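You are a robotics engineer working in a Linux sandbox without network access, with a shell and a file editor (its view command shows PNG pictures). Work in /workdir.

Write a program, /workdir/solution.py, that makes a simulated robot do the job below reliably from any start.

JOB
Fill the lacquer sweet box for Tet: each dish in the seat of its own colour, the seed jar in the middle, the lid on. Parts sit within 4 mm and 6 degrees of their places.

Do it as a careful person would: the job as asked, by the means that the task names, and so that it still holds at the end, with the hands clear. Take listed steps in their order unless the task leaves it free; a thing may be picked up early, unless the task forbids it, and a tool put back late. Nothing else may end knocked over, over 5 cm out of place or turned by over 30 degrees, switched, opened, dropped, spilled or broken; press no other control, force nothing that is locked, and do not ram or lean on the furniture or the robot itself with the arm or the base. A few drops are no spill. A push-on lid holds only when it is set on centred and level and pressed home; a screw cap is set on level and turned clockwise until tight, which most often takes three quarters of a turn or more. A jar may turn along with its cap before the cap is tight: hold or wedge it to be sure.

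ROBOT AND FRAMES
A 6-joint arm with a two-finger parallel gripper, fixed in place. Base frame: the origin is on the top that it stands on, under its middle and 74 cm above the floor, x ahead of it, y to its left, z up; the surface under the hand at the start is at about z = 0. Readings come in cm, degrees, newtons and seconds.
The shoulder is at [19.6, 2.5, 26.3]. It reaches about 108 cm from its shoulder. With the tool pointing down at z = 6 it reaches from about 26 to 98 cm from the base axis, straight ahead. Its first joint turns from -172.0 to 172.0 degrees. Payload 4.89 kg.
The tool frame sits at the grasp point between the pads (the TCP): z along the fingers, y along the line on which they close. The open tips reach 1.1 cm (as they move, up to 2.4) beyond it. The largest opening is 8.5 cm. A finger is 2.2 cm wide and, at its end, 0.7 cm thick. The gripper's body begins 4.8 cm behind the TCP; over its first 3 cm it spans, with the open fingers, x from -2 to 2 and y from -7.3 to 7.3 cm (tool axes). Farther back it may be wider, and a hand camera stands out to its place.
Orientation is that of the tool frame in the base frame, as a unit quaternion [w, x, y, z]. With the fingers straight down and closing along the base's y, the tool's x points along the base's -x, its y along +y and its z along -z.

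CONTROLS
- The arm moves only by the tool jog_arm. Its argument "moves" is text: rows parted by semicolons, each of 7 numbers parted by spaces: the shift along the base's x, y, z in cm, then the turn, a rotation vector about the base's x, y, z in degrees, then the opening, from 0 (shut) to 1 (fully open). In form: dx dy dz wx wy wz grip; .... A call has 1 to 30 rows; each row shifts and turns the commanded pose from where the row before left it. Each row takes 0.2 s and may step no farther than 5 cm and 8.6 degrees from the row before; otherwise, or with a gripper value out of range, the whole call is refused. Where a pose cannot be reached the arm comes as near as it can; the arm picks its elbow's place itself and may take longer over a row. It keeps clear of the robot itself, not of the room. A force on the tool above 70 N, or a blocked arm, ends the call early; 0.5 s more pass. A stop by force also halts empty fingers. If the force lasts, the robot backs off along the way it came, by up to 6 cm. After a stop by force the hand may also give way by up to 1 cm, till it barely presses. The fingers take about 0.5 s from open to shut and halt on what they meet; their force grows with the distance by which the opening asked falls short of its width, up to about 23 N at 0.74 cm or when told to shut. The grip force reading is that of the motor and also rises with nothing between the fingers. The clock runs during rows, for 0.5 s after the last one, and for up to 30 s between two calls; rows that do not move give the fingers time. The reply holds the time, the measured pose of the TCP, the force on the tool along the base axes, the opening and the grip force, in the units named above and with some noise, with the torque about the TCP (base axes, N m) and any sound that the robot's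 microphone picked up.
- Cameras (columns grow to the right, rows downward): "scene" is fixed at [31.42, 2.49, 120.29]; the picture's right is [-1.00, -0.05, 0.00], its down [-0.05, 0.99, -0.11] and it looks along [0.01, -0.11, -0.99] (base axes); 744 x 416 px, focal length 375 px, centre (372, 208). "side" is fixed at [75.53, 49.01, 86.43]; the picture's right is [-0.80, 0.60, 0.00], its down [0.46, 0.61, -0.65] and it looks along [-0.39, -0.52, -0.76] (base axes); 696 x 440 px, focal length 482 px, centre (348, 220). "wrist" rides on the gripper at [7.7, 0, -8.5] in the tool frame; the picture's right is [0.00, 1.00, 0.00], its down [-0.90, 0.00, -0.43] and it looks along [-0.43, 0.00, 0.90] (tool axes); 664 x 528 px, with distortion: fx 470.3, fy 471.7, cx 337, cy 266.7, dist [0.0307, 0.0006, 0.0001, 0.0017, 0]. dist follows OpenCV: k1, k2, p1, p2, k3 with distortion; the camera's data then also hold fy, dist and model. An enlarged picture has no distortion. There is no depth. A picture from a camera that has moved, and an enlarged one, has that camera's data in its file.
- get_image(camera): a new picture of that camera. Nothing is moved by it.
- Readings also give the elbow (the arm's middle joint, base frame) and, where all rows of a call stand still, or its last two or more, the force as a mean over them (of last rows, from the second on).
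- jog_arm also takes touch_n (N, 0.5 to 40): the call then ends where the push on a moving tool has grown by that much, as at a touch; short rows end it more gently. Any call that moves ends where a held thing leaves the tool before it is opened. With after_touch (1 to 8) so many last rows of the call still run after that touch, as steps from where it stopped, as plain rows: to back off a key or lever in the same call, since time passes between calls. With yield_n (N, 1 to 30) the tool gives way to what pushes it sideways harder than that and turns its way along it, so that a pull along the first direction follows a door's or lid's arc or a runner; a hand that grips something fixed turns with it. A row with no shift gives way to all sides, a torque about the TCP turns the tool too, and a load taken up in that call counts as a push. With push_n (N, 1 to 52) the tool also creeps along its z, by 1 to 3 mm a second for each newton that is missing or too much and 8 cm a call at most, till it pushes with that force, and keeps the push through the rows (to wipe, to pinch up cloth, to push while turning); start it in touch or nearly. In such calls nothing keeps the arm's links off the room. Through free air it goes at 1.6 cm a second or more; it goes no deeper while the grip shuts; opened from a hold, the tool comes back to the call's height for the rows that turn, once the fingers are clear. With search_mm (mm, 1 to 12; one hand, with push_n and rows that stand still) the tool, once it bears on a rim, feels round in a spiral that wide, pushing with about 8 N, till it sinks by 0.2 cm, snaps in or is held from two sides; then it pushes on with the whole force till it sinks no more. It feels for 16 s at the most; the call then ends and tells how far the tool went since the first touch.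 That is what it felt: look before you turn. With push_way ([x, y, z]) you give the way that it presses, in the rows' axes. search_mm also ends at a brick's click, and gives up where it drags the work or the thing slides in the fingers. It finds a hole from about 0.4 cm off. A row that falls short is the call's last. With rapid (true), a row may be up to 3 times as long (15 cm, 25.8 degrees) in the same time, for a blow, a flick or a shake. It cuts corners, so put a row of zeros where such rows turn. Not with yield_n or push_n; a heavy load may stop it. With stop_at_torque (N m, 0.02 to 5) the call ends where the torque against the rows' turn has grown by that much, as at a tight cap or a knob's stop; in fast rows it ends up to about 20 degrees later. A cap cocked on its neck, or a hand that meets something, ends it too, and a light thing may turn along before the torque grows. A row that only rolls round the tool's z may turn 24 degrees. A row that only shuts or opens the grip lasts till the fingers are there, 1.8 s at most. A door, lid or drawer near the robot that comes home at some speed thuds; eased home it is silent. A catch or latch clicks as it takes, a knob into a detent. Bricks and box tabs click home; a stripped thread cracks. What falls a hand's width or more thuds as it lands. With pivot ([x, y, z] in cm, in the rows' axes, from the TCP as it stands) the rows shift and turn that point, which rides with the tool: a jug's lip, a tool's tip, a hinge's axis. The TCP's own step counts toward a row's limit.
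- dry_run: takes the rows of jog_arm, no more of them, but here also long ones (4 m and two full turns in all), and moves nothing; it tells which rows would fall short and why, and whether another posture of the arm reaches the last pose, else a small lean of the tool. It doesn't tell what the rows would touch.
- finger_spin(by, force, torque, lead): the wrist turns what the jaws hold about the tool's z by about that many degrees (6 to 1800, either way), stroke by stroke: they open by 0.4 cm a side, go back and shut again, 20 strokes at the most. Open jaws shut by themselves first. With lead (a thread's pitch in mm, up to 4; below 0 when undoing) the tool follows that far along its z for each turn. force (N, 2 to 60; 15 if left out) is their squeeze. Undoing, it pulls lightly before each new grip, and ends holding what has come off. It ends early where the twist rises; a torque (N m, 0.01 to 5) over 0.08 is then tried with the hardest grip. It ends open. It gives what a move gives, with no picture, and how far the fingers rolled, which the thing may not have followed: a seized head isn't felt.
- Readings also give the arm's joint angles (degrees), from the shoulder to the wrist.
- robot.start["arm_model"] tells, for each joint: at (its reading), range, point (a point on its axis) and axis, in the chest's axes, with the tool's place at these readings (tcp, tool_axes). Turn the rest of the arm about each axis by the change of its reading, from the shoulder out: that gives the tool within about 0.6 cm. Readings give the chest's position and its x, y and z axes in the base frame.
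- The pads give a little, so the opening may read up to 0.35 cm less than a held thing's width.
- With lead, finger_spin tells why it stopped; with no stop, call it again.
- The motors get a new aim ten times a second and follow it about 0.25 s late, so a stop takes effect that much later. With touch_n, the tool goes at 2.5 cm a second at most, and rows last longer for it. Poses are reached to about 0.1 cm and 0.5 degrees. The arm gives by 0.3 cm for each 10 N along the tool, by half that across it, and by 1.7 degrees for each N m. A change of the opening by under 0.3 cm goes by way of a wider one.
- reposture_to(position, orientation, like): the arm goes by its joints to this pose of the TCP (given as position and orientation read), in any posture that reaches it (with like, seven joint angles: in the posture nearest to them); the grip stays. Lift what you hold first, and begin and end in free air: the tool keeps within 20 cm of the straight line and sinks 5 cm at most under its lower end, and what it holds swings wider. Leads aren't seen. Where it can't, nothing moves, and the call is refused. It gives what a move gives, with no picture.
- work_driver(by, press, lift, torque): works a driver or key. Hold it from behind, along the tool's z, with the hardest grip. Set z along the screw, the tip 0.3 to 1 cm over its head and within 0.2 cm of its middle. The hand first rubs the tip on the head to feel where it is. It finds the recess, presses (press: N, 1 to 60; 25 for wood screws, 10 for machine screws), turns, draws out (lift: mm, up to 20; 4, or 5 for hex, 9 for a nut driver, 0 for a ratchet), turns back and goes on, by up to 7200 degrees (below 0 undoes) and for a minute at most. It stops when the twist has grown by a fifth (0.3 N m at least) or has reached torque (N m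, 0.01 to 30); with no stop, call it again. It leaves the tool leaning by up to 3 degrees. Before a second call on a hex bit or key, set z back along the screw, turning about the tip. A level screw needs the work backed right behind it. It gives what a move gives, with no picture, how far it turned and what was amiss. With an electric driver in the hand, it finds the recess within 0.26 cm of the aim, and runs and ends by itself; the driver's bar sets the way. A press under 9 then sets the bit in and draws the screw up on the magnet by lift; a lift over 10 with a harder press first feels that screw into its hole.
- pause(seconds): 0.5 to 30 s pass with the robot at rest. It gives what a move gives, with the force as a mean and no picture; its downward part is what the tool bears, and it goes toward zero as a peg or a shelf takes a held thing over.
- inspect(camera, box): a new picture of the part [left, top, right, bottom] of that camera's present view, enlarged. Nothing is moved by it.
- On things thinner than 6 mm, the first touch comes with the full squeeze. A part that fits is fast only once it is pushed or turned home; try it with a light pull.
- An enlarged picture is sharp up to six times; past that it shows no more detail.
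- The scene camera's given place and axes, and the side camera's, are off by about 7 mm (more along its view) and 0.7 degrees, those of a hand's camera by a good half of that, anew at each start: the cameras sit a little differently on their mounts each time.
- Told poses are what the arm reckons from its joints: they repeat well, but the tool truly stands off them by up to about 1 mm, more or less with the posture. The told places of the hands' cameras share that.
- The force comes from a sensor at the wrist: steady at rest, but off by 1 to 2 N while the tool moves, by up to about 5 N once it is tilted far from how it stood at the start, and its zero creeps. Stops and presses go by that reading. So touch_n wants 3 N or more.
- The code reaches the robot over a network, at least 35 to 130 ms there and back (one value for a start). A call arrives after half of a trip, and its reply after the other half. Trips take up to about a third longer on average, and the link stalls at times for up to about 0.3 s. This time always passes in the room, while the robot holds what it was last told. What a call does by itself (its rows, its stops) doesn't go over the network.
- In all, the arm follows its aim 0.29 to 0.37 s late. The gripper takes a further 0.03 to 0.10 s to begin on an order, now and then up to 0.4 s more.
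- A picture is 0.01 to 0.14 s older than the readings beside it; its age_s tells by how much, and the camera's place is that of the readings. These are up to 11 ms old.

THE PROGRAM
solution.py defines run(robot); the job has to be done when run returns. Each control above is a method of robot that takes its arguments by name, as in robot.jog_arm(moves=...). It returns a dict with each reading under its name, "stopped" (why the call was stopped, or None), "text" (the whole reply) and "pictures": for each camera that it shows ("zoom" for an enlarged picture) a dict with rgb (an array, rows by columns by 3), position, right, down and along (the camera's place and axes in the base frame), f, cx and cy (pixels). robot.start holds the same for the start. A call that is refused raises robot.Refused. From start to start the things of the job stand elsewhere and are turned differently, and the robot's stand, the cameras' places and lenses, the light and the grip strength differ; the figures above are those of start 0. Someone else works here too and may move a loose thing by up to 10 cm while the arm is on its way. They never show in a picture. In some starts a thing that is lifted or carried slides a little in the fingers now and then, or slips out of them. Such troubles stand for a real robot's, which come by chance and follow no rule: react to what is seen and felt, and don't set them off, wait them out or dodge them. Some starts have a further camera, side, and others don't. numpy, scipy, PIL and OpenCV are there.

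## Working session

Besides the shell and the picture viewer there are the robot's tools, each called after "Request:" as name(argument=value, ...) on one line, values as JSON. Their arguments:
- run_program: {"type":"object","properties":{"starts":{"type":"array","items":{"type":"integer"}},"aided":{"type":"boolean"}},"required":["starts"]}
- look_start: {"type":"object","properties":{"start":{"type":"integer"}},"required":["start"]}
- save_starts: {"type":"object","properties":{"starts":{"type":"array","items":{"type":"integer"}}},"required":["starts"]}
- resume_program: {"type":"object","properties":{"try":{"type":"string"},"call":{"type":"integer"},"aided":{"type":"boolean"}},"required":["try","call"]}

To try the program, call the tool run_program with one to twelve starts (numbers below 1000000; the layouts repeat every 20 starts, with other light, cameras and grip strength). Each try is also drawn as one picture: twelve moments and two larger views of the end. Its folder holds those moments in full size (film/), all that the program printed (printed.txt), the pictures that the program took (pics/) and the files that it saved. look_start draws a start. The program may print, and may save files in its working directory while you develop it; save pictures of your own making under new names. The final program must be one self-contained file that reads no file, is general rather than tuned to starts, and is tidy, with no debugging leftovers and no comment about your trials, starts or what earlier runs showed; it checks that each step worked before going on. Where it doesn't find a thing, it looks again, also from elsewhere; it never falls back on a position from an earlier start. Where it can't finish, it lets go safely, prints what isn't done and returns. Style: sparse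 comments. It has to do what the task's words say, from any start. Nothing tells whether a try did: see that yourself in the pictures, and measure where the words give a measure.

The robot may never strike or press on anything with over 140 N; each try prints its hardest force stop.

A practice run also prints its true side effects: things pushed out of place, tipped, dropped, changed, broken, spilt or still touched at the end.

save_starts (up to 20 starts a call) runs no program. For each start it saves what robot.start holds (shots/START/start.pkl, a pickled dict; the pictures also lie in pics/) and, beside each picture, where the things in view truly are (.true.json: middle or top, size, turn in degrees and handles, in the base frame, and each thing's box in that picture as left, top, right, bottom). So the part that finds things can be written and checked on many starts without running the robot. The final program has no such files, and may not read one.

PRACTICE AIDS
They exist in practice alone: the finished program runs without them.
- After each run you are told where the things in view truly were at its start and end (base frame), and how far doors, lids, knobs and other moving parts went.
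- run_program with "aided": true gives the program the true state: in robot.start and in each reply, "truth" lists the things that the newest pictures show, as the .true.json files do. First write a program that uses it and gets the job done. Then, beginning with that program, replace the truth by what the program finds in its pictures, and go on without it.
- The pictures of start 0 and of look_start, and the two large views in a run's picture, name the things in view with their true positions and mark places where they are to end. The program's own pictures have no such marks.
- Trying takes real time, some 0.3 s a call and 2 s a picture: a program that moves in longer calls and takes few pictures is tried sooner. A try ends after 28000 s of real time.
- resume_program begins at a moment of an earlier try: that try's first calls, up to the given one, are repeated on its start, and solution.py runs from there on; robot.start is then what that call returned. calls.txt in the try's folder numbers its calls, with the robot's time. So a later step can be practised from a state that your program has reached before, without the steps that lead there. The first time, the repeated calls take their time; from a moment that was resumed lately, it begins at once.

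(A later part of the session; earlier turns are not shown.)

```bash
cd /workdir; cat src/e_job.py; cat devbox.py
```

```text
# ---------------------------------------------------------------- the job

LEANS = (-32, -25, -18, -10, 0, 10, 18, 25, 32, 39, 46)
NUDGES = ((0, 0), (0, 0.16), (0, -0.16), (0.14, 0), (-0.14, 0), (0.03, 0.32), (0.03, -0.32), (0.27, 0), (-0.27, 0))
MOST_SETBACKS, MOST_STEPS, MOST_PULLS = 8, 40, 4
POISE = WALL_TOP + 0.5


@dataclass
class Move:
    cost: float
    start: np.ndarray
    goal: np.ndarray
    grip: np.ndarray    # the tool's pose in the part's frame
    opening: float
    key: tuple


def grip_on(shape, side, lean):
    """The pads take the part across its x axis, centred on it, and the tool leans about that axis."""
    if abs(lean) == 90:
        height, beyond = shape.top / 2, 1.2
    else:
        depth = min(shape.depth, shape.depth + 0.2 - 1.1 * np.sin(np.radians(abs(lean))))
        height, beyond = shape.top - depth / 2, depth / 2 / np.cos(np.radians(lean))
    return tool_pose(height * UP, side, (0, lean, 0)) @ pose((beyond - tip_reach(shape.width)) * UP)


def hand_points(opening):
    pad, tip = opening / 2, tip_reach(opening)
    finger = [(pad, tip), (pad + 0.75, tip), (pad, tip - 1.5), (pad + 0.9, tip - 1.5), (pad + 2, tip - 3), (7.3, -4.8)]
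    points = [(x, side * y, z) for x in (-1.1, 0, 1.1) for side in (1, -1) for y, z in finger]
    return np.array(points + [(x, y, z) for x in (-5.4, 9.7) for y in (-1.7, 1.7) for z in (-8, -11.8)])


def variants(matrix, shape):
    """The poses in which the part looks the same."""
    return [matrix @ upright(0, 0, 0, yaw) for yaw in range(0, 360, shape.period or 30)]


class Job:
    def __init__(self, robot):
        self.arm = Arm(robot)
        self.table = Table(robot, self.arm)
        self.load = self.held = None    # the thing in the hand, and its pose in the tool's frame
        self.blocked, self.pulls = [], 0

    # planning

    def strain(self, tool, opening, bodies):
        """How awkward a pose of the hand is; infinite if it is out of the question."""
        wrist = wrist_of(tool)
        radius, span, roll = self.arm.polar(wrist)[0], self.arm.span(tool), abs(self.arm.roll(tool))
        if not 26.5 < radius < 94 or span < 15.5 or roll > ROLL_LIMIT or abs(tool[2, 1]) > 0.4:
            return np.inf
        points = apply(tool, hand_points(opening))
        room = min(points[:, 2].min() - BOARD,
                   *((points @ planes[:, :3].T - planes[:, 3]).max(1).min() for planes in bodies))
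        outside = self.table.outside(wrist)
        away = apart(pose(wrist), self.table.box) - apart(tool, self.table.box)
        clearance = min(self.table.clearance(shifted(tool, z * UP)) for z in (0, 6))
        if room < 0.05 or min(outside, away) > 2.5 or clearance < 6.8:
            return np.inf
        excess = [17.5 - span, radius - 85, roll - 130, 0.6 - room, 9.5 - clearance, outside + 4,
                  self.table.outside(apply(tool, (9.7, 0, -9.5)))]
        return float(np.maximum(excess, 0) @ (8, 2, 0.2, 30, 5, 4, 0.5) + 0.02 * roll)

    def moves(self, thing, start, goal):
        """Ways to take the thing from start to goal with one grip, the easiest first."""
        shape, moves = thing.shape, []
        bodies = self.table.bodies(thing) + [placed(BOX.body[0], self.table.box)]
        sides, leans = (90, -90) if shape is DISH else (90,), (90, -90) if tipped(goal) else LEANS
        for side, lean, margin in itertools.product(sides, leans, (1.3, 0.7)):
            grip, opening = grip_on(shape, side, lean), shape.width + margin
            (first, a), (second, b) = (
                min(((self.strain(end @ grip, width, bodies), end) for end in variants(place, shape)),
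                    key=lambda pair: pair[0])
                for place, width in ((start, opening), (goal, shape.width + 0.8)))
            cost = first + second + 0.5 * abs(lean) + 4 * max(-18 - lean, 0) + 20 * (1.3 - margin)
            cost += 15 * thing.tried.count((side, lean))
            if cost < np.inf:
                moves.append(Move(cost, a, b, grip, opening, (side, lean)))
        return sorted(moves, key=lambda move: move.cost)

    def reachable(self, moves):
        """The first move that the arm can make, with some room for error at its start."""
        checked = set()
        for move in moves:
            if move.key not in checked and len(checked) < 10:
                checked.add(move.key)
                start, goal = (shifted(end, -0.5 * UP) @ move.grip for end in (move.start, move.goal))
                radius, angle = self.arm.polar(wrist_of(start))
                start = shifted(start, lifted(heading(angle), 0) * (1.2 if radius > 60 else -0.4))
                if self.arm.reaches(*(shifted(end, z * UP) for end in (start, goal) for z in (6, 0, 6))):
                    return move
        return None

    def way_home(self, thing):
        table, home = self.table, thing.home
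        if home is None or apart(home, table.box) < 17 or any(
                apart(home, other.pose) < 8 for other in table.things if other is not thing):
            return None
        return self.reachable(self.moves(thing, thing.pose, home))

    def detour(self, thing, goal):
        """A move to a bare spot on the table from which another grip takes the thing to its goal."""
        for spot in itertools.islice(self.table.bare_spots(thing), 8):
            print("      spot", spot)  #dbg
            if tipped(thing.pose):
                stops = [upright(*spot, 0, yaw) @ ON_SIDE for yaw in range(0, 360, 30)]
            else:
                stops = [upright(*spot, 0, yaw) for yaw in range(0, thing.shape.period or 1, 30)]
            routes = [(self.moves(thing, thing.pose, stop), self.moves(thing, stop, goal)) for stop in stops]
            for first, second in sorted(filter(all, routes), key=lambda r: r[0][0].cost + r[1][0].cost)[:2]:
                move = self.reachable(second) and self.reachable(first)
                if move:
                    return move
        return None

    # handling

    def check_hold(self):
        if abs(self.arm.opening - self.load.shape.width) > 0.5:
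            thing, self.load = self.load, None
            thing.pose, thing.fallen = at_height(levelled(self.arm.pose @ self.held), BOARD / 2), True
            raise Setback(f"the {thing} slipped from the fingers")

    def carry(self, *places, **options):
        """Move the load through these poses of its own; False if the arm was stopped."""
        done = self.arm.go(*(place @ inverse(self.held) for place in places), **options)
        self.check_hold()
        self.load.pose = self.arm.pose @ self.held
        return done

    def carry_over(self, goal, rise=0):
        start = self.arm.pose @ self.held
        z = self.table.cruise(self.arm.pose, goal @ inverse(self.held), self.load)
        z += rise + self.load.shape.radius * np.sin(np.radians(tilt_of(start)))
        z = max(z, start[2, 3] + 1.5 * (start[2, 3] < 6))
        z += self.table.headroom(*(at_height(end, z) @ inverse(self.held) for end in (start, goal)))
        require(self.carry(at_height(start, z), speed=0.35) and self.carry(at_height(goal, z), speed=0.7),
                f"the {self.load} could not be carried to its place")

    def check_load(self):
        """Look at how the load sits in the fingers; it may have slid."""
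        view, thing = self.table.look(), self.load
        shape, guess, fixed = thing.shape, view.hand @ self.held, (0.04, 0.04, 0.04, 0, 0, 0)
        least = 0.75 * shape.support
        if shape is LID:
            found = fit([view], shape, guess, (0.15, 0.4, 0.6, 4, 1, 3))
        else:
            found = fit([view], shape, guess, fixed)
            least = max(least, found.support + 0.3 * shape.support)
            if least < 0.8 and shape is DISH:
                found = fit([view], shape, thing.pattern.follow(view, guess), fixed)
            elif least < 0.8:
                found = fit([view], shape, guess, (0.1, 0.1, 0.6, 0, 0, 0))
        print("      held %.2f %.2f" % (found.support, least), pose_step(inverse(guess) @ found.pose), self.arm.opening)  #dbg
        if found.support > least:
            self.held = inverse(view.hand) @ found.pose
        thing.pose = view.hand @ self.held
        return view

    def feel_top(self, thing, grip):
        """Touch the thing from above with the fingertips; how much higher it stands than believed."""
        arm, opening = self.arm, 4.5 if thing.shape is DISH else 3.0
        top = apply(thing.pose, thing.shape.top * UP)[2]

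        def gap(tool):
            return apply(tool, [(x, 0, tip_reach(opening)) for x in (-1.1, 1.1)])[:, 2].min() - top
        touch = shifted(thing.pose @ grip, -gap(thing.pose @ grip) * UP)
        require(arm.go(shifted(touch, 1.6 * UP), touch_n=6, opening=opening), f"the way to the {thing} is blocked")
        arm.go(shifted(touch, -1.3 * UP), touch_n=3.5, speed=0.05)
        met, height = arm.stopped, gap(arm.pose) - arm.offset[2]
        print("      felt", thing, "%.2f" % height, bool(met), "lean %.0f" % tilt_of(arm.pose @ pose(axes=FINGERS_DOWN)), self.versus(thing, thing.pose), arm.force)  #dbg
        arm.go(shifted(touch, 2 * UP), speed=0.3)
        require(met, f"the {thing} is not where it was")
        return height

    def approach(self, thing, move, views):
        """Bring the open hand over the thing and measure it from there."""
        arm, table = self.arm, self.table
        tool = move.start @ move.grip
        hover = at_height(move.start, max(table.cruise(tool, tool, thing), move.start[2, 3] + 4)) @ move.grip
        inward = lifted(unit((table.box - hover)[:2, 3]), 0) * (apart(hover, table.box) > 14)
        table.travel(arm.within(shifted(hover, 6 * inward), 29), move.opening)
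        if not arm.go(hover, touch_n=6):
            thing.tried.append(move.key)
            arm.go(shifted(arm.aim, 4 * inward), speed=0.3)
            raise Setback(f"the way to the {thing} is blocked")
        view = table.look()
        found = table.pin_down([*views, view], thing, move.start)
        require(found, f"the {thing} is not where it was")
        print("      near", self.versus(thing, found.pose))  #dbg
        table.note(thing, found.pose)
        if thing.shape is not LID and tilt_of(thing.pose) < 5:
            height = self.feel_top(thing, move.grip)
            if abs(height) > 0.35:
                ray = apply(thing.pose, thing.shape.top * UP) - view.eye
                table.note(thing, shifted(thing.pose, ray * height / ray[2]))
                print("      corrected", self.versus(thing, thing.pose))  #dbg

    def pick(self, thing, move):
        arm, table, shape = self.arm, self.table, thing.shape
        tool = thing.pose @ move.grip
        thing.tried.append(move.key)
        above = shifted(tool, (shape.depth + (3.5 if tipped(thing.pose) else 1)) * UP)
        require(arm.go(above, speed=0.3, opening=move.opening), f"the way to the {thing} is blocked")
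        still = fit([table.look()], shape, thing.pose, (0.1, 0.1, 0.1, 0, 0, 0), table.bodies(thing))
        print("      still %.2f %.2f" % (still.support, still.seen))  #dbg
        require(still.support > 0.65 * shape.support, f"the {thing} is not where it was")
        require(arm.go(tool, touch_n=5, speed=0.08), f"the fingers did not get down to the {thing}")
        arm.set_opening(0)
        if abs(arm.opening - shape.width) > 0.4:
            arm.set_opening(move.opening)
            raise Setback(f"the fingers did not close on the {thing}")
        view = table.look()
        aside = apply(inverse(view.hand) @ thing.pose, (shape.top - shape.depth / 2) * UP)[1]
        thing.pose = shifted(thing.pose, -aside * view.hand[:3, 1])
        found = fit([view], shape, thing.pose, (0.12, 0.12, 0, 0, 0, 0.5 * bool(shape.period)))
        print("      closed %.2f" % found.support, pose_step(inverse(thing.pose) @ found.pose), aside)  #dbg
        thing.pose = thing.pose @ step_pose(0.6 * pose_step(inverse(thing.pose) @ found.pose))
        if shape is DISH:
            thing.pattern = Pattern(view, thing.pose)
        thing.fallen = False
        self.load, self.held = thing, inverse(view.hand) @ thing.pose

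    def lower(self, goal):
        """Let the load down until it bears; True if it does so at the goal's height."""
        self.carry(shifted(goal, -0.7 * UP), touch_n=4, speed=0.04)
        print("      down", pose_step(inverse(goal) @ self.load.pose), self.arm.force)  #dbg
        return bool(self.arm.stopped) and self.load.pose[2, 3] - goal[2, 3] < 0.4

    def release(self):
        thing, self.load = self.load, None
        self.arm.set_opening(thing.shape.width + 0.8)
        self.arm.go(shifted(self.arm.aim, 5 * UP), speed=0.3)

    def set_down(self, goal):
        self.carry_over(goal)
        self.carry(shifted(goal, 1.8 * UP), touch_n=5)
        if not self.arm.stopped:
            self.lower(shifted(goal, -BOARD * UP))
        require(self.arm.stopped, f"nothing bears the {self.load} there")
        self.release()

    def sight(self):
        """Look at the load and the box below it, which a lid hides; False if the box is not seen."""
        view = self.check_load()
        return self.load.shape is LID or self.table.follow_box(view)

    def sink(self, spot):
        """Carry the load over its spot in the box and down between its neighbours; False if it snags."""
        table, rise = self.table, 0
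        for _ in range(4):
            self.carry_over(table.box @ spot, rise)
            if not self.sight():
                rise = 5
            elif apart(self.load.pose, table.box @ spot) < 1.2:
                break
        else:
            raise Setback("the box is not where it was")
        goal = table.box @ spot
        over = at_height(goal, table.cruise(goal, goal, self.load))
        self.carry(over, speed=0.4)
        if self.carry(at_height(goal, POISE), touch_n=4, speed=0.08):
            return True
        self.carry(at_height(self.load.pose, over[2, 3]), speed=0.3)
        return False

    def insert(self, seat):
        thing, table, poised, snags = self.load, self.table, False, 0
        for nudge in NUDGES:
            spot = seat @ pose((*nudge, 0))
            if not poised and not self.sink(spot):
                snags += 1
                require(snags < 5, f"something is in the way of the {thing}")
                continue
            self.sight()
            goal = table.box @ spot
            poised = apart(self.load.pose, goal) < 1.2
            if poised:
                self.carry(at_height(goal, POISE), speed=0.3)
                if self.lower(goal):
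                    break
                self.carry(at_height(self.load.pose, POISE), speed=0.2)
        else:
            raise Setback(f"the {thing} does not go into its place")
        if thing.shape is LID:
            self.carry(shifted(self.load.pose, -0.5 * UP), touch_n=8, speed=0.02)
            print("      press", pose_step(inverse(goal) @ self.load.pose), self.arm.force)  #dbg
        self.release()
        thing.pose = table.box @ seat
        if thing.shape is not LID:
            require(abs(self.feel_top(thing, inverse(self.held))) < 0.3, f"the {thing} is not down in its seat")
        self.arm.go(shifted(self.arm.aim, (6 if thing.shape is LID else 1.5) * UP))
        thing.seat = seat
        table.review([thing], table.look())

    def draw_box_back(self):
        """Pull a box that was moved out of reach back to its place, by the wall of an empty seat."""
        arm, table = self.arm, self.table
        self.pulls += 1
        way, bodies = lifted((table.box_home - table.box)[:2, 3], 0), table.bodies()
        grips = [upright(0, 0, 0, angle) @ tool_pose((9.35, 0, WALL_TOP - 1 + tip_reach(0.7)), side)
                 for angle in table.empty_seats() for side in (90, -90)]
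        grip = min(grips, key=lambda g: self.strain(table.box @ g, 2.5, bodies) - (table.box @ g)[:3, 3] @ unit(way))
        table.travel(shifted(table.box @ grip, 6 * UP), 2.5)
        before = table.box
        require(table.follow_box(table.look()) and apart(table.box, before) < 1, "the box is not where it was")
        tool = table.box @ grip
        require(arm.go(tool, touch_n=5, speed=0.1), "the fingers did not get down to the box's wall")
        arm.set_opening(0)
        if 0.2 < arm.opening < 1.2:
            arm.go(shifted(tool, way), touch_n=20, speed=0.1)
            table.set_box(shifted(table.box, lifted((arm.pose - tool)[:2, 3], 0)))
        arm.set_opening(2.5)
        arm.go(shifted(arm.aim, 6 * UP), speed=0.3)
        table.review_all()

    # the order of work

    def seat_of(self, thing):
        return dish_seat(self.table.seats[thing.paint]) if thing.shape is DISH else MIDDLE_SEAT

    def stage(self):
        return next((shape for shape, count in NEEDED.items() if len(self.table.seated(shape)) < count), None)

    def choose(self, shape):
        """The next thing to put in: of the dishes, the one whose seat is nearest to the robot."""
        table = self.table
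        things = table.assign_paints() if shape is DISH else table.all(shape)
        return min((thing for thing in things if thing.setbacks < MOST_SETBACKS and thing not in self.blocked),
                   key=lambda thing: self.arm.polar((table.box @ self.seat_of(thing))[:3, 3])[0], default=None)

    def put_in(self, thing):
        table, shape = self.table, thing.shape
        if shape is JAR:
            table.review_all()
        table.scan(thing)
        views = table.revisit(thing)
        print("==", thing, thing.tint.round(1), self.versus(thing, thing.pose))  #dbg
        if not views or thing is not self.choose(shape):
            return
        goal = table.box @ self.seat_of(thing)
        move = direct = self.reachable(self.moves(thing, thing.pose, goal))
        seat_in_reach = direct or self.reachable(self.moves(thing, goal, goal))
        if seat_in_reach and shape is not LID and (table.astray(thing.pose) or tilt_of(thing.pose) >= 5):
            # What lies in the box or aslant cannot be measured well, so it goes back on the table first.
            move = self.way_home(thing) or self.detour(thing, goal) or direct
        elif seat_in_reach:
            move = direct or self.detour(thing, goal)
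        if not move:
            if shape is DISH and self.pulls < MOST_PULLS and apart(table.box, table.box_home) > 1.5:
                self.draw_box_back()
            else:
                self.blocked.append(thing)
            return
        print("   move", move is direct, move.key, "cost %.0f" % move.cost, move.opening, "clear %.1f" % table.clearance(move.start @ move.grip))  #dbg
        seat = inverse(table.box) @ move.goal
        if shape is LID and not table.covered():
            table.travel(at_height(move.goal, 9) @ move.grip)
            table.review_all(table.look())
        self.approach(thing, move, views)
        self.pick(thing, move)
        if move is direct:
            self.insert(seat)
        else:
            self.set_down(move.goal)
            thing.tried.clear()
        self.blocked.clear()

    def let_go(self):
        """Put the load back where it stood, or else down where it is, and raise the hand."""
        try:
            if self.load and self.load.home is not None and not tipped(self.load.pose):
                self.set_down(turned_like(self.load.home, self.load.pose, self.load.shape.period))
        except Setback as why:
            print(why)
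        if self.load:
            self.arm.go(shifted(self.arm.aim, -(self.arm.pose @ self.held)[2, 3] * UP), touch_n=4, speed=0.06)
            self.release()
        if self.arm.aim[2, 3] < 10.5:
            self.arm.go(at_height(self.arm.aim, 10.5), speed=0.4)

    def work(self):
        table, troubled = self.table, False
        table.find_box()
        for _ in range(MOST_STEPS):
            shape, thing = self.stage(), None
            if shape is None:
                return
            try:
                if troubled and not table.covered():
                    troubled = False
                    table.review_all()
                table.take_stock(shape)
                thing = self.choose(shape)
                if thing is None:
                    return
                self.put_in(thing)
            except Setback as why:
                print(why)
                if thing:
                    thing.setbacks += 1
                troubled = True
                self.let_go()

    def finish(self):
        table = self.table
        self.let_go()
        if table.box is not None:
            above = lifted(table.box[:2, 3], 24)
            table.travel(self.arm.within(tool_pose(above, self.arm.bearing(above)), 33))

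    def undone(self):
        seated = {dish.paint for dish in self.table.seated(DISH)}
        return ([f"{name} dish" for paint, name in enumerate(PAINTS) if paint not in seated]
                + [shape.name for shape in (JAR, LID) if not self.table.seated(shape)])

    def versus(self, thing, matrix):  #dbg
        truth = [t for t in getattr(self.arm.robot, "truth", {}).values() if thing.shape.name in t["name"]]  #dbg
        if not truth: return "", np.zeros(4)  #dbg
        t = min(truth, key=lambda t: np.hypot(*(t["centre"][:2] - matrix[:2, 3])))  #dbg
        return t["name"][:4], np.r_[apply(matrix, thing.shape.top / 2 * UP) - t["centre"], wrap(yaw_of(matrix) + 90 - t["yaw"], thing.shape.period or 1e-9)]  #dbg


def run(robot):
    job = Job(robot)
    for part in (job.work, job.finish):
        try:
            part()
        except (Setback, robot.Refused) as why:
            print(why)
    undone = job.undone()
    print("Not in place: " + ", ".join(undone) if undone else "The box is filled and closed.")

_rng = np.random.default_rng()
_put_in, _count = Job.put_in, [0, int(_rng.integers(1, 3))]
def _box_put_in(self, thing):
    _count[0] += 1
    if _count[0] == _count[1]:
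        table = self.table
        old, first = table.box, table.box_home
        way = self.arm.polar(old[:3, 3])[1] + 180 + _rng.uniform(-35, 35)
        table.box_home = shifted(old, lifted(_rng.uniform(7, 9.5) * heading(way), 0))
        keep = self.strain
        self.strain = lambda tool, *a: keep(tool, *a) - 4 * self.arm.polar(tool[:3, 3])[0]
        try:
            self.draw_box_back()
        except Setback as why:
            print("DRAG FAILED", why)
        del self.strain
        print("DRAGGED", _count, pose_step(old)[[0, 1, 5]], pose_step(table.box)[[0, 1, 5]], "r %.1f" % self.arm.polar(table.box[:3, 3])[0])
        table.set_box(old)
        table.box_home, self.pulls = first, 0
    return _put_in(self, thing)
Job.put_in = _box_put_in
_draw = Job.draw_box_back
def _told(self):
    print("PULL from", pose_step(self.table.box)[[0, 1, 5]])
    _draw(self)
    print("PULL to", pose_step(self.table.box)[[0, 1, 5]])
Job.draw_box_back = _told
```

```bash
cd /workdir; cat src/d_table.py
```

```text
# ---------------------------------------------------------------- what stands where

NEEDED = {DISH: len(PAINTS), JAR: 1, LID: 1}


class Setback(Exception):
    """A step did not work; the robot recovers and looks again."""


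def require(condition, why):
    if not condition:
        raise Setback(why)


@dataclass(eq=False)
class Thing:
    shape: Shape
    pose: np.ndarray
    home: np.ndarray = None     # where it last stood level on the table
    seat: np.ndarray = None     # its pose in the box, once it sits there
    paint: int = None
    pattern: Pattern = None
    fallen: bool = False
    tint: np.ndarray = field(default_factory=lambda: np.zeros(len(PAINTS)))
    tried: list = field(default_factory=list)
    setbacks: int = 0

    def __str__(self):
        return self.shape.name if self.paint is None else f"{list(PAINTS)[self.paint]} {self.shape.name}"


def settle(views, shape, guess, bodies=(), tilt=4):
    """Fit a part that rests somewhere; it counts as level unless the pictures show otherwise."""
    if tipped(guess):
        return fit(views, shape, guess, (0.4, 0.5, 0.6, 8, 0.8, 0), bodies)
    yaw = 3 * bool(shape.period)
    free = fit(views, shape, guess, (0.4, 0.4, 0.4 + tilt / 20, tilt, tilt, yaw), bodies)
    level = max((fit(views, shape, levelled(start), (0.3, 0.3, 0.4, 0, 0, yaw), bodies)
                 for start in (free.pose, guess)), key=lambda found: found.support)
    return free if tilt_of(free.pose) > 2.5 and free.support > level.support + 0.08 else level


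class Table:
    """Finds the box and the parts and keeps track of them."""

    def __init__(self, robot, arm):
        self.robot, self.arm = robot, arm
        self.fixed = [name for name in robot.start["pictures"] if name != "wrist"]
        self.mount, self.box, self.box_home, self.seats = np.eye(4), None, None, None
        self.things, self.visited, self.surveys, self.newest = [], [], 0, None
        self.scanned, self.furniture = [], cKDTree(np.zeros((0, 3)))

    def view_of(self, picture, camera):
        if camera != "wrist":
            return View(picture, name=camera)
        return View(picture, self.mount, self.arm.opening)

    def look(self, camera="wrist"):
        view = self.view_of(self.robot.get_image(camera=camera)["pictures"][camera], camera)
        if camera == "wrist":
            self.arm.register(view.hand)
        return view

    def enlarge(self, view, shape, matrix):
        point = apply(matrix, shape.top / 2 * UP)
        if view.pixel_size(point) < 0.075:
            return view
        middle, half = view.project(point), (shape.radius + 3) / view.pixel_size(point)
        box = np.clip(np.r_[middle - half, middle + half], 0, 2 * view.rgb.shape[1::-1]).round().astype(int)
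        try:
            return self.view_of(self.robot.inspect(camera=view.name, box=box.tolist())["pictures"]["zoom"], view.name)
        except self.robot.Refused:
            return view

    def all(self, shape):
        return [thing for thing in self.things if thing.shape is shape]

    def seated(self, shape):
        return [thing for thing in self.all(shape) if thing.seat is not None]

    def empty_seats(self):
        return sorted(set(self.seats) - {self.seats[dish.paint] for dish in self.seated(DISH)})

    def bodies(self, without=None):
        return [placed(planes, thing.pose) for thing in self.things if thing is not without
                for planes in thing.shape.body]

    def covered(self):
        return any(apart(lid.pose, self.box) < 16 for lid in self.all(LID))

    def astray(self, matrix):
        return apart(matrix, self.box) < 14 or tipped(matrix)

    def outside(self, point):
        """How far a point lies outside the area in which parts have stood, which is free of furniture."""
        corners = np.vstack([self.arm.axis, self.box[:2, 3] + circle(20), *self.visited])
        return -cv2.pointPolygonTest(cv2.convexHull(corners.astype(np.float32)), point[:2].tolist(), True)

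    def cruise(self, a, b, load=None):
        """A height that clears what stands near the way from a to b."""
        way = [self.arm.path(a, b)(share) for share in np.linspace(0, 1, 12)]
        gaps = {thing: min(apart(thing.pose, p) for p in way) - (load.shape.radius if load else 5)
                for thing in self.things if thing is not load}
        tops = [thing.pose[2, 3] + (thing.shape.level if load and gap > 10 else thing.shape.top)
                for thing, gap in gaps.items() if gap < 15]
        return max([FLOOR + DISH_HEIGHT, *tops]) + 1.3

    def clearance(self, tool):
        """Distance of the arm's bulky joints from the table and from furniture that was seen or felt."""
        points = self.arm.housings(tool)
        felt = [np.linalg.norm(points - bump, axis=1).min() for bump in self.arm.bumps]
        return min([points[:, 2].min() - 3, self.furniture.query(points)[0].min(), *felt])

    def headroom(self, a, b):
        """How much higher the way from a to b has to run to keep the arm off the furniture."""
        way = [self.arm.path(a, b)(share) for share in np.linspace(0, 1, 16)]
        return max((0, 3, 6, 9), key=lambda rise: min(8, *(self.clearance(shifted(p, rise * UP)) for p in way)))

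    def travel(self, target, opening=FULL_OPENING):
        start = self.arm.aim
        z = max(self.cruise(start, target) + 4, min(start[2, 3], target[2, 3]))
        z += self.headroom(at_height(start, z), at_height(target, z))
        if start[2, 3] < z - 0.5:
            self.arm.go(at_height(start, z))
        self.arm.go(at_height(start, z), at_height(target, z), target, opening=opening)
        require(not self.arm.stopped, "the arm was stopped on its way")

    def scan(self, thing):
        """Find furniture that overhangs the table round a thing far from the box."""
        arm, middle = self.arm, self.box[:3, 3]
        places = arm.housings(tool_pose(thing.pose[:3, 3], 0))
        way = angle_of(places.mean(0) - middle)
        if apart(thing.pose, self.box) < 30 or any(abs(wrap(way - done)) < 20 for done in self.scanned):
            return
        self.scanned.append(way)
        tool = arm.gaze(lifted(middle[:2] + 45 * heading(way), 24), lifted(middle[:2] + 6 * heading(way), 42), way)
        right, down = (tool @ CAMERA_ON_TOOL)[:3, :2].T
        views = []
        for shift in (0 * right, 5 * right, 5 * down, -5 * right, -5 * down):
            self.travel(shifted(tool, shift))
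            views.append(self.look())
        cells, counts = np.unique(surface_points(views).round(), axis=0, return_counts=True)
        beyond_arm = np.linalg.norm(cells[:, :2] - arm.axis, axis=1) > np.maximum(27, 6 + 0.8 * cells[:, 2])
        beyond_box = np.linalg.norm(cells[:, :2] - middle[:2], axis=1) > 25
        cells = cells[(counts > 1) & (cells[:, 2] > 14) & beyond_arm & beyond_box]
        self.furniture = cKDTree(np.vstack([self.furniture.data, cells]))
        print("      scan", way, len(cells))  #dbg

    def look_at(self, point, way, back, z):
        """Look at a point along a heading, from that far back."""
        self.travel(self.arm.gaze(point, lifted(point[:2] - back * heading(way), z), way))
        return self.look()

    # the box

    def spot_box(self, view, centre, half, bodies=()):
        found = [fit([self.enlarge(view, BOX, guess)], BOX, guess, (0.6, 0.6, 1.0, 1, 1, 2), bodies)
                 for _, guess in search(view, BOX, centre, half, 0, 0.25, 3)]
        return max((f for f in found if f.support > BOX.support and f.seen > 0.2),
                   key=lambda f: f.support * f.seen, default=None)

    def find_box(self):
        arm = self.arm
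        bearing, z = arm.bearing(arm.pose[:3, 3]), max(arm.pose[2, 3], 25)
        for swing in (None, -25, 25, -50, 50):
            if swing:
                way = bearing + swing * np.copysign(1, bearing)
                self.travel(tool_pose(lifted(arm.axis + 40 * heading(way + 18), z), way))
            for camera in [*self.fixed, "wrist"]:
                found = self.spot_box(self.look(camera), arm.axis + (30, 0), 75)
                if found and self.measure_box(at_height(levelled(found.pose), 0)):
                    return
        raise Setback("the box was not found")

    def measure_box(self, box):
        """Look at the box from all round, which also shows how the camera sits on the hand."""
        arm = self.arm
        above = lifted(box[:2, 3], max(arm.pose[2, 3], 22))
        self.travel(arm.within(tool_pose(above, arm.bearing(above) + np.clip(arm.roll(arm.pose), -140, 140)), 33))
        for _ in range(3):
            views, poses = [], []
            for roll, back, z in ((0, 0, 22), (-130, -9, 20), (-90, 7, 15), (90, 7, 15), (130, -9, 20)):
                view = self.look_at(box[:3, 3] + 2 * UP, arm.bearing(box[:3, 3]) + roll, back, z)
                found = self.spot_box(view, box[:2, 3], 13)
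                if found:
                    box = turned_like(found.pose, box, BOX.period)
                    views.append(view)
                    poses.append(box)
                elif not views:
                    return False
            box, mount, error = calibrate(views, poses)
            print("calibrated", len(views), pose_step(box), pose_step(mount), round(error, 2))  #dbg
            if len(views) > 3 and error < 1.0:
                for view in views:
                    view.camera = view.given @ mount
                self.mount, self.box, self.seats = mount, box, seat_colours(views, box)
                self.box_home = arm.within(box, 27)
                return True
        return False

    def fit_box(self, view, guess, spread):
        bodies = [placed(planes, thing.pose if thing.seat is None else guess @ thing.seat)
                  for thing in self.things for planes in thing.shape.body]
        return fit([view], BOX, guess, (spread, spread, 0, 0, 0, 2.5 * spread), bodies)

    def set_box(self, box):
        self.box = box
        for thing in self.things:
            if thing.seat is not None:
                thing.pose = box @ thing.seat

    def follow_box(self, view):
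        """Measure the box anew, or look for it near by; what sits in it goes with it."""
        found = self.fit_box(view, self.box, 0.25)
        print("      box %.2f %.2f" % (found.support, found.seen), pose_step(inverse(self.box) @ found.pose)[[0, 1, 5]])  #dbg
        filled = []
        if found.seen < 0.09:
            tops = [(dish, apply(dish.pose, DISH_HEIGHT * UP)[None]) for dish in self.seated(DISH)]
            filled = [seat_is_filled(view, dish.pose) for dish, top in tops if view.sees(top, self.bodies(dish))[0]]
            print("      filled", filled)  #dbg
        if len(filled) > 2 and sum(filled) >= max(3, len(filled) - (found.support > 0.2)):
            return True
        if found.support > 0.2 and found.seen > 0.05 and all(filled):
            trust = min(1.0, 16 * found.support * found.seen)
            self.set_box(self.box @ step_pose(trust * pose_step(inverse(self.box) @ found.pose)))
            return True
        centre = self.box[:2, 3]
        guesses = [guess for _, guess in search(view, BOX, centre, 13, 0, 0.15, 4)]
        if self.seated(DISH):
            guesses += [guess @ inverse(dish_seat(0)) for _, guess in search(view, DISH, centre, 19, FLOOR, 0.5, 4)]
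        guesses = [at_height(turned_like(guess, self.box, BOX.period), self.box[2, 3]) for guess in guesses]
        found = max((self.fit_box(view, guess, 0.5) for guess in guesses), default=found,
                    key=lambda other: other.support * (other.seen > 0.06))
        print("      box elsewhere %.2f %.2f" % (found.support, found.seen), pose_step(inverse(self.box) @ found.pose)[[0, 1, 5]])  #dbg
        if found.support < BOX.support or found.seen < 0.06:
            return False
        self.set_box(found.pose)
        return True

    def sits(self, view, thing):
        """Whether a thing that was set into the box shows in its seat."""
        if thing.shape is DISH:
            return seat_is_filled(view, thing.pose)
        spread = (0.1, 0.1, 0.1, 0, 0, 1 if thing.shape.period else 0)
        found = fit([view], thing.shape, thing.pose, spread, self.bodies(thing))
        print("      sits", thing, "%.2f %.2f" % (found.support, found.seen), pose_step(inverse(thing.pose) @ found.pose))  #dbg
        return found.support > 0.7 * thing.shape.support and apart(found.pose, thing.pose) < 0.4

    def review(self, things, view=None):
        """Check the box and these things in it; what seems amiss gets another look."""
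        covered = self.covered()
        for roll, z in ((0, 19), (90, 21), (-90, 27), (0, 33)):
            view = view or self.look_at(self.box[:3, 3] + 3 * UP, self.arm.bearing(self.box[:3, 3]) + roll, 2, z)
            found = covered or self.follow_box(view)
            if found:
                things = [thing for thing in things if not self.sits(view, thing)]
                if not things:
                    return
            view = None
        require(found, "the box is not where it was")
        for thing in things:
            thing.seat, thing.fallen = None, True
        raise Setback("not in its seat: " + ", ".join(map(str, things)))

    def review_all(self, view=None):
        self.review([thing for thing in self.things if thing.seat is not None], view)

    # the parts

    def detect(self, view, shape, centre, half):
        """Parts of this shape that stand on the table near a place, each with the view that shows it best."""
        results = []
        lids = [lid.pose for lid in self.all(LID) if shape is not LID]
        for score, guess in search(view, shape, centre, half, BOARD / 2, 0.5, 9):
            if (any(apart(guess, other) < 12 for other in [self.box, *lids])
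                    or any(apart(guess, found.pose) < 6.2 and score < best - 0.12 for best, found, _ in results)
                    or not resembles(view, shape, guess)):
                continue
            close = self.enlarge(view, shape, guess)
            found = settle([close], shape, guess)
            if found.support > max(shape.support, (1.3 - score) * (shape is DISH)) and found.seen > 0.55:
                results.append((score, found, close))
        kept = []
        for _, found, close in sorted(results, key=lambda r: -r[0] - r[1].support):
            if all(apart(found.pose, other) > 6.2 for other, _ in kept):
                kept.append((found.pose, close))
        return kept

    def observe(self, view, shape, centre, half):
        """Bring the things near a place up to date, and return those that were seen."""
        seen = []
        for matrix, close in self.detect(view, shape, centre, half):
            near = [thing for thing in self.all(shape)
                    if thing.seat is None and thing not in seen and apart(matrix, thing.pose) < 4.5]
            thing = min(near, key=lambda other: apart(matrix, other.pose), default=Thing(shape, matrix))
            seen.append(thing)
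            if not near:
                self.things.append(thing)
            if view.name == "wrist":
                self.note(thing, matrix)
                if shape is DISH:
                    thing.tint = thing.tint + likeness(wall_colours(close, matrix, self.bodies(thing)))
        return seen

    def has_room(self, thing, matrix):
        """Whether the thing could lie there without being inside the table, the box or another thing."""
        core = apply(matrix, lifted(circle(1.5, 6), thing.shape.top - DISH_HEIGHT / 2))
        inside = any((core @ planes[:, :3].T < planes[:, 3]).all(1).any() for planes in self.bodies(thing))
        return matrix[2, 3] > FLOOR * (apart(matrix, self.box) < 10) - 0.6 and not inside

    def hunt(self, thing):
        """Look from three sides for a thing that fell and may lie tilted, or on top of others."""
        shape, point = thing.shape, lifted(thing.pose[:2, 3], 5)
        views = [self.look_at(point, self.arm.bearing(point) + roll, 3, 16 + shape.top) for roll in (-110, 0, 110)]
        seats = map(dish_seat, self.empty_seats()) if shape is DISH else [MIDDLE_SEAT]
        guesses = [thing.pose, *(self.box @ seat for seat in seats)]
        guesses += [guess for view in views for base in (BOARD / 2, 2.4, 4.4)
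                    for _, guess in search(view, shape, point[:2], 9, base, 0.36, 4) if resembles(view, shape, guess)]
        if shape is JAR:
            guesses += [guess @ upright(0, 0, 0, yaw) @ ON_SIDE for view in views
                        for _, guess in search(view, TIPPED_JAR, point[:2], 18, BOARD / 2, 0.33, 6)
                        for yaw in range(0, 360, 90) if apart(guess, self.box) > 11]
        fits = [settle(views, shape, guess, self.bodies(thing), 12) for guess in guesses]
        fits = [found for found in fits if self.has_room(thing, found.pose)
                and sum(resembles(view, shape, found.pose) for view in views) > 1]
        best = max(fits, key=lambda found: found.support, default=None)
        print("      hunt", len(guesses), best and ("%.2f" % best.support, pose_step(best.pose)))  #dbg
        if best and best.support > as_seen(shape, best.pose).support:
            self.note(thing, best.pose)
            return views
        return None

    def pin_down(self, views, thing, guess):
        """The thing's exact pose from the last, closest view; the others help to tell its height."""
        shape, view, bodies = thing.shape, views[-1], self.bodies(thing)
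        if self.astray(guess):
            found = settle(views, shape, guess, bodies)
            return found if found.support > 0.8 * as_seen(shape, guess).support else None
        found = settle([view], shape, guess, bodies)
        print("      measure", thing, "%.2f %.2f" % (found.support, found.seen), pose_step(inverse(guess) @ found.pose))  #dbg
        if found.support < shape.support or apart(found.pose, guess) > 1.5:
            return None
        if tilt_of(found.pose) > 0.1:
            return settle(views, shape, found.pose, bodies)
        ray, spread = apply(found.pose, shape.level * UP) - view.eye, (0.15, 0.15, 0, 0, 0, bool(shape.period))
        drops = [self.box[2, 3] + level - found.pose[2, 3] for level in (0, BOARD)]
        fits = [fit(views, shape, shifted(found.pose, ray * drop / ray[2]), spread, bodies)
                for drop in drops if abs(drop) < 0.6]
        print("      levels", np.array(drops), ["%.2f" % f.support for f in fits])  #dbg
        if not fits:
            return found
        return fit([view], shape, max(fits, key=lambda other: other.support).pose, spread, bodies)

    def note(self, thing, matrix):
        thing.pose = matrix
        if apart(matrix, self.box) > BOX.radius + thing.shape.radius / 2 and tilt_of(matrix) < 2:
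            thing.home = matrix
        self.visited.append(matrix[:2, 3])

    def survey(self):
        """Look all round the box, each time from other places."""
        out, z, offset = ((5, 34, 0), (15, 27, 30), (10, 38, 15))[self.surveys % 3]
        centre, front = self.box[:2, 3], self.arm.bearing(self.box[:3, 3])
        self.surveys += 1
        for index, roll in enumerate(np.arange(150, -180, -60) - offset):
            way = heading(front + roll)
            view = self.look_at(lifted(centre + (out + 24) * way, 3), front + roll, 24, z)
            for shape in (LID, JAR, DISH):
                if shape is DISH or not self.all(shape):
                    self.observe(view, shape, centre + (out + 32) * way, 30)
            for camera in self.fixed if self.surveys > 1 and index in (1, 4) else ():
                view = self.look(camera)
                for shape in (LID, JAR, DISH):
                    if len(self.all(shape)) < NEEDED[shape]:
                        self.observe(view, shape, centre, 65)

    def revisit(self, thing):
        """Look closely at a thing, which may have been moved. Returns the views of it; none if it is gone."""
        point = thing.pose[:3, 3] + 3 * UP
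        astray = self.astray(thing.pose)
        for swing, back, z in () if astray else ((0, 9, 15.5), (30, 12, 19), (-30, 14, 22)):
            known = list(self.things)
            view = self.look_at(point, angle_of(point - self.box[:3, 3]) + swing, back, z + thing.shape.top)
            seen = self.observe(view, thing.shape, point[:2], 16)
            fresh = [other for other in seen if other not in known]
            if fresh and thing not in seen:
                heir = min(fresh, key=lambda other: apart(other.pose, thing.pose))
                self.things.remove(heir)
                self.note(thing, heir.pose)
                thing.tint = thing.tint / 2 + heir.tint
            if fresh or thing in seen:
                return [view]
        views = self.hunt(thing) if astray or thing.fallen else None
        if not views:
            self.things.remove(thing)
        return views

    def take_stock(self, shape):
        """Look round again if parts are missing, or for the stale one if there are too many."""
        while len(self.all(shape)) < NEEDED[shape] and self.surveys < 4:
            self.survey()
            print("survey", [(t.shape.name, t.pose[:3, 3].round(1).tolist()) for t in self.things])  #dbg
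        loose = [thing for thing in self.all(shape) if thing.seat is None]
        if loose and loose[-1] is not self.newest:
            self.newest = loose[-1]
            for thing in sorted(loose[:-1], key=lambda other: apart(other.pose, loose[-1].pose))[:3] + loose[-1:]:
                if len(self.all(shape)) > NEEDED[shape]:
                    self.revisit(thing)

    def assign_paints(self):
        loose = [dish for dish in self.all(DISH) if dish.seat is None]
        free = sorted(set(range(len(PAINTS))) - {dish.paint for dish in self.seated(DISH)})
        for dish in loose:
            dish.paint = None
        scores = np.array([(dish.tint - dish.tint.max())[free] for dish in loose]).reshape(len(loose), len(free))
        for row, column in zip(*linear_sum_assignment(scores, maximize=True)):
            loose[row].paint = free[column]
        return [dish for dish in loose if dish.paint is not None]

    def bare_spots(self, thing):
        """Places round the box, the nearest first, where the table shows no edge."""
        radius, views = thing.shape.radius + 0.8, []
        front = self.arm.polar(self.box[:3, 3])[1]
        ticks = np.arange(-radius, radius + 0.1, 0.4)
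        disc = grid(ticks, ticks, 0)
        inside = np.linalg.norm(disc[1:, 1:], axis=-1) < radius
        places = itertools.product((2, 6, 10, 15), range(-120, 121, 8))
        for gap, swing in sorted(places, key=lambda place: 5 * place[0] + abs(place[1])):
            spot = self.box[:2, 3] + (BOX.radius + radius + gap) * heading(front + swing)
            if self.outside(spot) > 6 or self.arm.polar(spot)[0] < 28 or any(
                    np.linalg.norm(other.pose[:2, 3] - spot) < other.shape.radius + radius
                    for other in self.things if other is not thing):
                continue
            points = disc + lifted(spot, 0)
            showing = [view for view in views if view.sees(points[1:, 1:][inside]).all()]
            if not showing and len(views) < 7:
                views.append(self.look_at(lifted(spot, 0), front + swing, 5, 26))
                showing = views[-1:]
            if any(np.percentile(contrast(view, points)[inside], 98.5) < 1.15 for view in showing):
                yield spot
```

```bash
cd /workdir; ls runs | tail -12; cat t43.py; cat ed.py; cat devlog.py; grep -n "PULL\|DRAG" runs/032*/printed.txt
```

```text
030_start306
031_start0
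031_start11
031_start13
031_start17
031_start2
032_start0
032_start10
032_start11
032_start16
032_start2
032_start7
import pickle,sys,numpy as np
log=pickle.load(open(f'runs/{sys.argv[1]}/log.pkl','rb'))
for i in range(int(sys.argv[2]),int(sys.argv[3])+1):
    n,kw,r=log[i]
    if n!='jog_arm': continue
    rows=np.array([x.split() for x in kw['moves'].split(';')],float)
    ex=[l for l in r['text'].split('\n') if l.split(':')[0] not in ("time","position","orientation","force","torque","opening","gripper_force","joint angles","elbow","chest position","chest axes","mean force","joints allow a turn about the tool's z of")]
    print(i,len(rows),rows[:,:3].sum(0).round(2),kw.get('touch_n'),r['time'],r['position'],r['force'],r['opening'],'|',r['stopped'],'|',[e for e in ex if str(r['stopped']) not in e])
def sub(path, old, new):
    s=open(path).read()
    assert s.count(old)==1, (path, s.count(old), old)
    open(path,'w').write(s.replace(old,new))
def between(path, a, b, new):
    s=open(path).read()
    i=s.index(a); j=s.index(b,i)
    open(path,'w').write(s[:i]+new+s[j:])
A,B,C,D,J=('src/'+n+'.py' for n in ('a_geometry','b_vision','c_arm','d_table','e_job'))

class Logged:
    def __init__(self, robot):
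        self._r, self.start, self.Refused, self.log = robot, robot.start, robot.Refused, [("start", {}, robot.start)]
        self.t0 = __import__("time").time()
        self.truth = {t["name"]: t for t in robot.start.get("truth", [])}
    def __getattr__(self, name):
        def call(**kw):
            if len(self.log) > 600 or __import__("time").time() - self.t0 > 2600: raise RuntimeError("practice cap")
            r = getattr(self._r, name)(**kw)
            self.log.append((name, kw, r))
            self.truth.update({t["name"]: t for t in r.get("truth", [])})
            if name == "jog_arm":
                extra = [l for l in r["text"].split("\n") if l.split(":")[0] not in ("time","position","orientation","force","torque","opening","gripper_force","joint angles","elbow","chest position","chest axes","mean force","joints allow a turn about the tool's z of")]
                extra = [e for e in extra if "changed by as much" not in e]
                if extra: print("   [%d] t=%s" % (len(self.log)-1, r["time"]), r["position"], r["force"], r["opening"], " | ".join(e[:34] if "changed by as much" in e else e[:150] for e in extra))
            return r
        return call

_run, _print, _lines, _robot = run, print, [], []
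def print(*a):
    line = " ".join(map(str, a))
    _lines.append("%3d %s" % (len(_robot[0].log) - 1, line))
    if not line.startswith((" ", "==", "survey", "calibrated")): _print(_lines[-1])
def run(robot):
    import pickle, time
    np.set_printoptions(precision=2, suppress=True, linewidth=200, legacy="1.25")
    logged = Logged(robot); _robot[:] = [logged]
    t0 = time.time()
    try:
        _run(logged)
    finally:
        _print("real %.0f s cpu %.0f s" % (time.time() - t0, time.process_time()))
        open("trace.txt", "w").write("\n".join(_lines) + "\n")
        pickle.dump(logged.log, open("log.pkl", "wb"))
runs/032_start0/printed.txt:1: 42 PULL from [33.04 -8.1   0.51]
runs/032_start0/printed.txt:2: 51 PULL to [23.75 -7.22  1.08]
runs/032_start0/printed.txt:3: 51 DRAGGED [1, 1] [33.04 -8.1   0.51] [23.75 -7.22  1.08] r 19.2
runs/032_start0/printed.txt:5:128 PULL from [23.76 -7.24  1.14]
runs/032_start0/printed.txt:6:137 PULL to [23.74 -7.24  1.27]
runs/032_start0/printed.txt:7:141 PULL from [23.74 -7.24  1.27]
runs/032_start0/printed.txt:8:151 PULL to [24.43 -7.43  1.6 ]
runs/032_start0/printed.txt:9:157 PULL from [24.43 -7.43  1.6 ]
runs/032_start0/printed.txt:10:166 PULL to [25.71 -7.62  2.17]
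runs/032_start0/printed.txt:11:172 PULL from [25.71 -7.62  2.17]
runs/032_start0/printed.txt:12:181 PULL to [25.85 -7.67  2.59]
runs/032_start10/printed.txt:1: 74 PULL from [32.85 -3.13 -0.15]
runs/032_start10/printed.txt:2: 84 PULL to [25.58 -6.5  -0.46]
runs/032_start10/printed.txt:3: 84 DRAGGED [2, 2] [32.85 -3.13 -0.15] [25.58 -6.5  -0.46] r 20.6
runs/032_start10/printed.txt:5:116 PULL from [25.59 -6.49 -0.48]
runs/032_start10/printed.txt:6:126 PULL to [26.09 -6.37 -0.27]
runs/032_start10/printed.txt:7:129 PULL from [26.09 -6.37 -0.27]
runs/032_start10/printed.txt:8:138 PULL to [32.81 -3.15  0.13]
runs/032_start11/printed.txt:1: 40 PULL from [36.27 -7.33 33.19]
runs/032_start11/printed.txt:2: 49 PULL to [29.26 -8.61 32.65]
runs/032_start11/printed.txt:3: 49 DRAGGED [1, 1] [36.27 -7.33 33.19] [29.26 -8.61 32.65] r 24.8
runs/032_start16/printed.txt:2: 68 PULL from [33.02 -7.86 -0.18]
runs/032_start16/printed.txt:3: 77 PULL to [24.43 -9.18 -0.35]
runs/032_start16/printed.txt:4: 77 DRAGGED [2, 2] [33.02 -7.86 -0.18] [24.43 -9.18 -0.35] r 20.6
runs/032_start16/printed.txt:6:138 PULL from [24.47 -9.16 -0.4 ]
runs/032_start16/printed.txt:7:147 PULL to [24.71 -9.2  -0.57]
runs/032_start16/printed.txt:8:153 PULL from [24.71 -9.2  -0.57]
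runs/032_start16/printed.txt:9:162 PULL to [24.9  -9.09 -0.64]
runs/032_start16/printed.txt:10:168 PULL from [24.9  -9.09 -0.64]
runs/032_start16/printed.txt:11:177 PULL to [25.65 -9.02 -0.68]
runs/032_start16/printed.txt:12:183 PULL from [25.65 -9.02 -0.68]
runs/032_start16/printed.txt:13:192 PULL to [26.82 -8.86 -0.88]
runs/032_start2/printed.txt:1: 38 PULL from [35.4  -7.77 40.79]
runs/032_start2/printed.txt:2: 47 PULL to [28.8  -4.19 40.91]
runs/032_start2/printed.txt:3: 47 DRAGGED [1, 1] [35.4  -7.77 40.79] [28.8  -4.19 40.91] r 23.2
runs/032_start2/printed.txt:5: 90 PULL from [28.81 -4.18 40.87]
runs/032_start2/printed.txt:6: 99 PULL to [28.91 -4.2  40.79]
runs/032_start2/printed.txt:7:102 PULL from [28.91 -4.2  40.79]
runs/032_start2/printed.txt:8:111 PULL to [29.95 -4.66 40.34]
runs/032_start7/printed.txt:1: 42 PULL from [32.39 -8.6  57.15]
runs/032_start7/printed.txt:2: 51 PULL to [25.28 -7.1  57.12]
runs/032_start7/printed.txt:3: 51 DRAGGED [1, 1] [32.39 -8.6  57.15] [25.28 -7.1  57.12] r 20.5
runs/032_start7/printed.txt:5:120 PULL from [25.25 -7.09 57.13]
runs/032_start7/printed.txt:6:129 PULL to [25.43 -7.08 57.16]
runs/032_start7/printed.txt:7:133 PULL from [25.43 -7.08 57.16]
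runs/032_start7/printed.txt:8:142 PULL to [32.45 -8.5  56.59]
```

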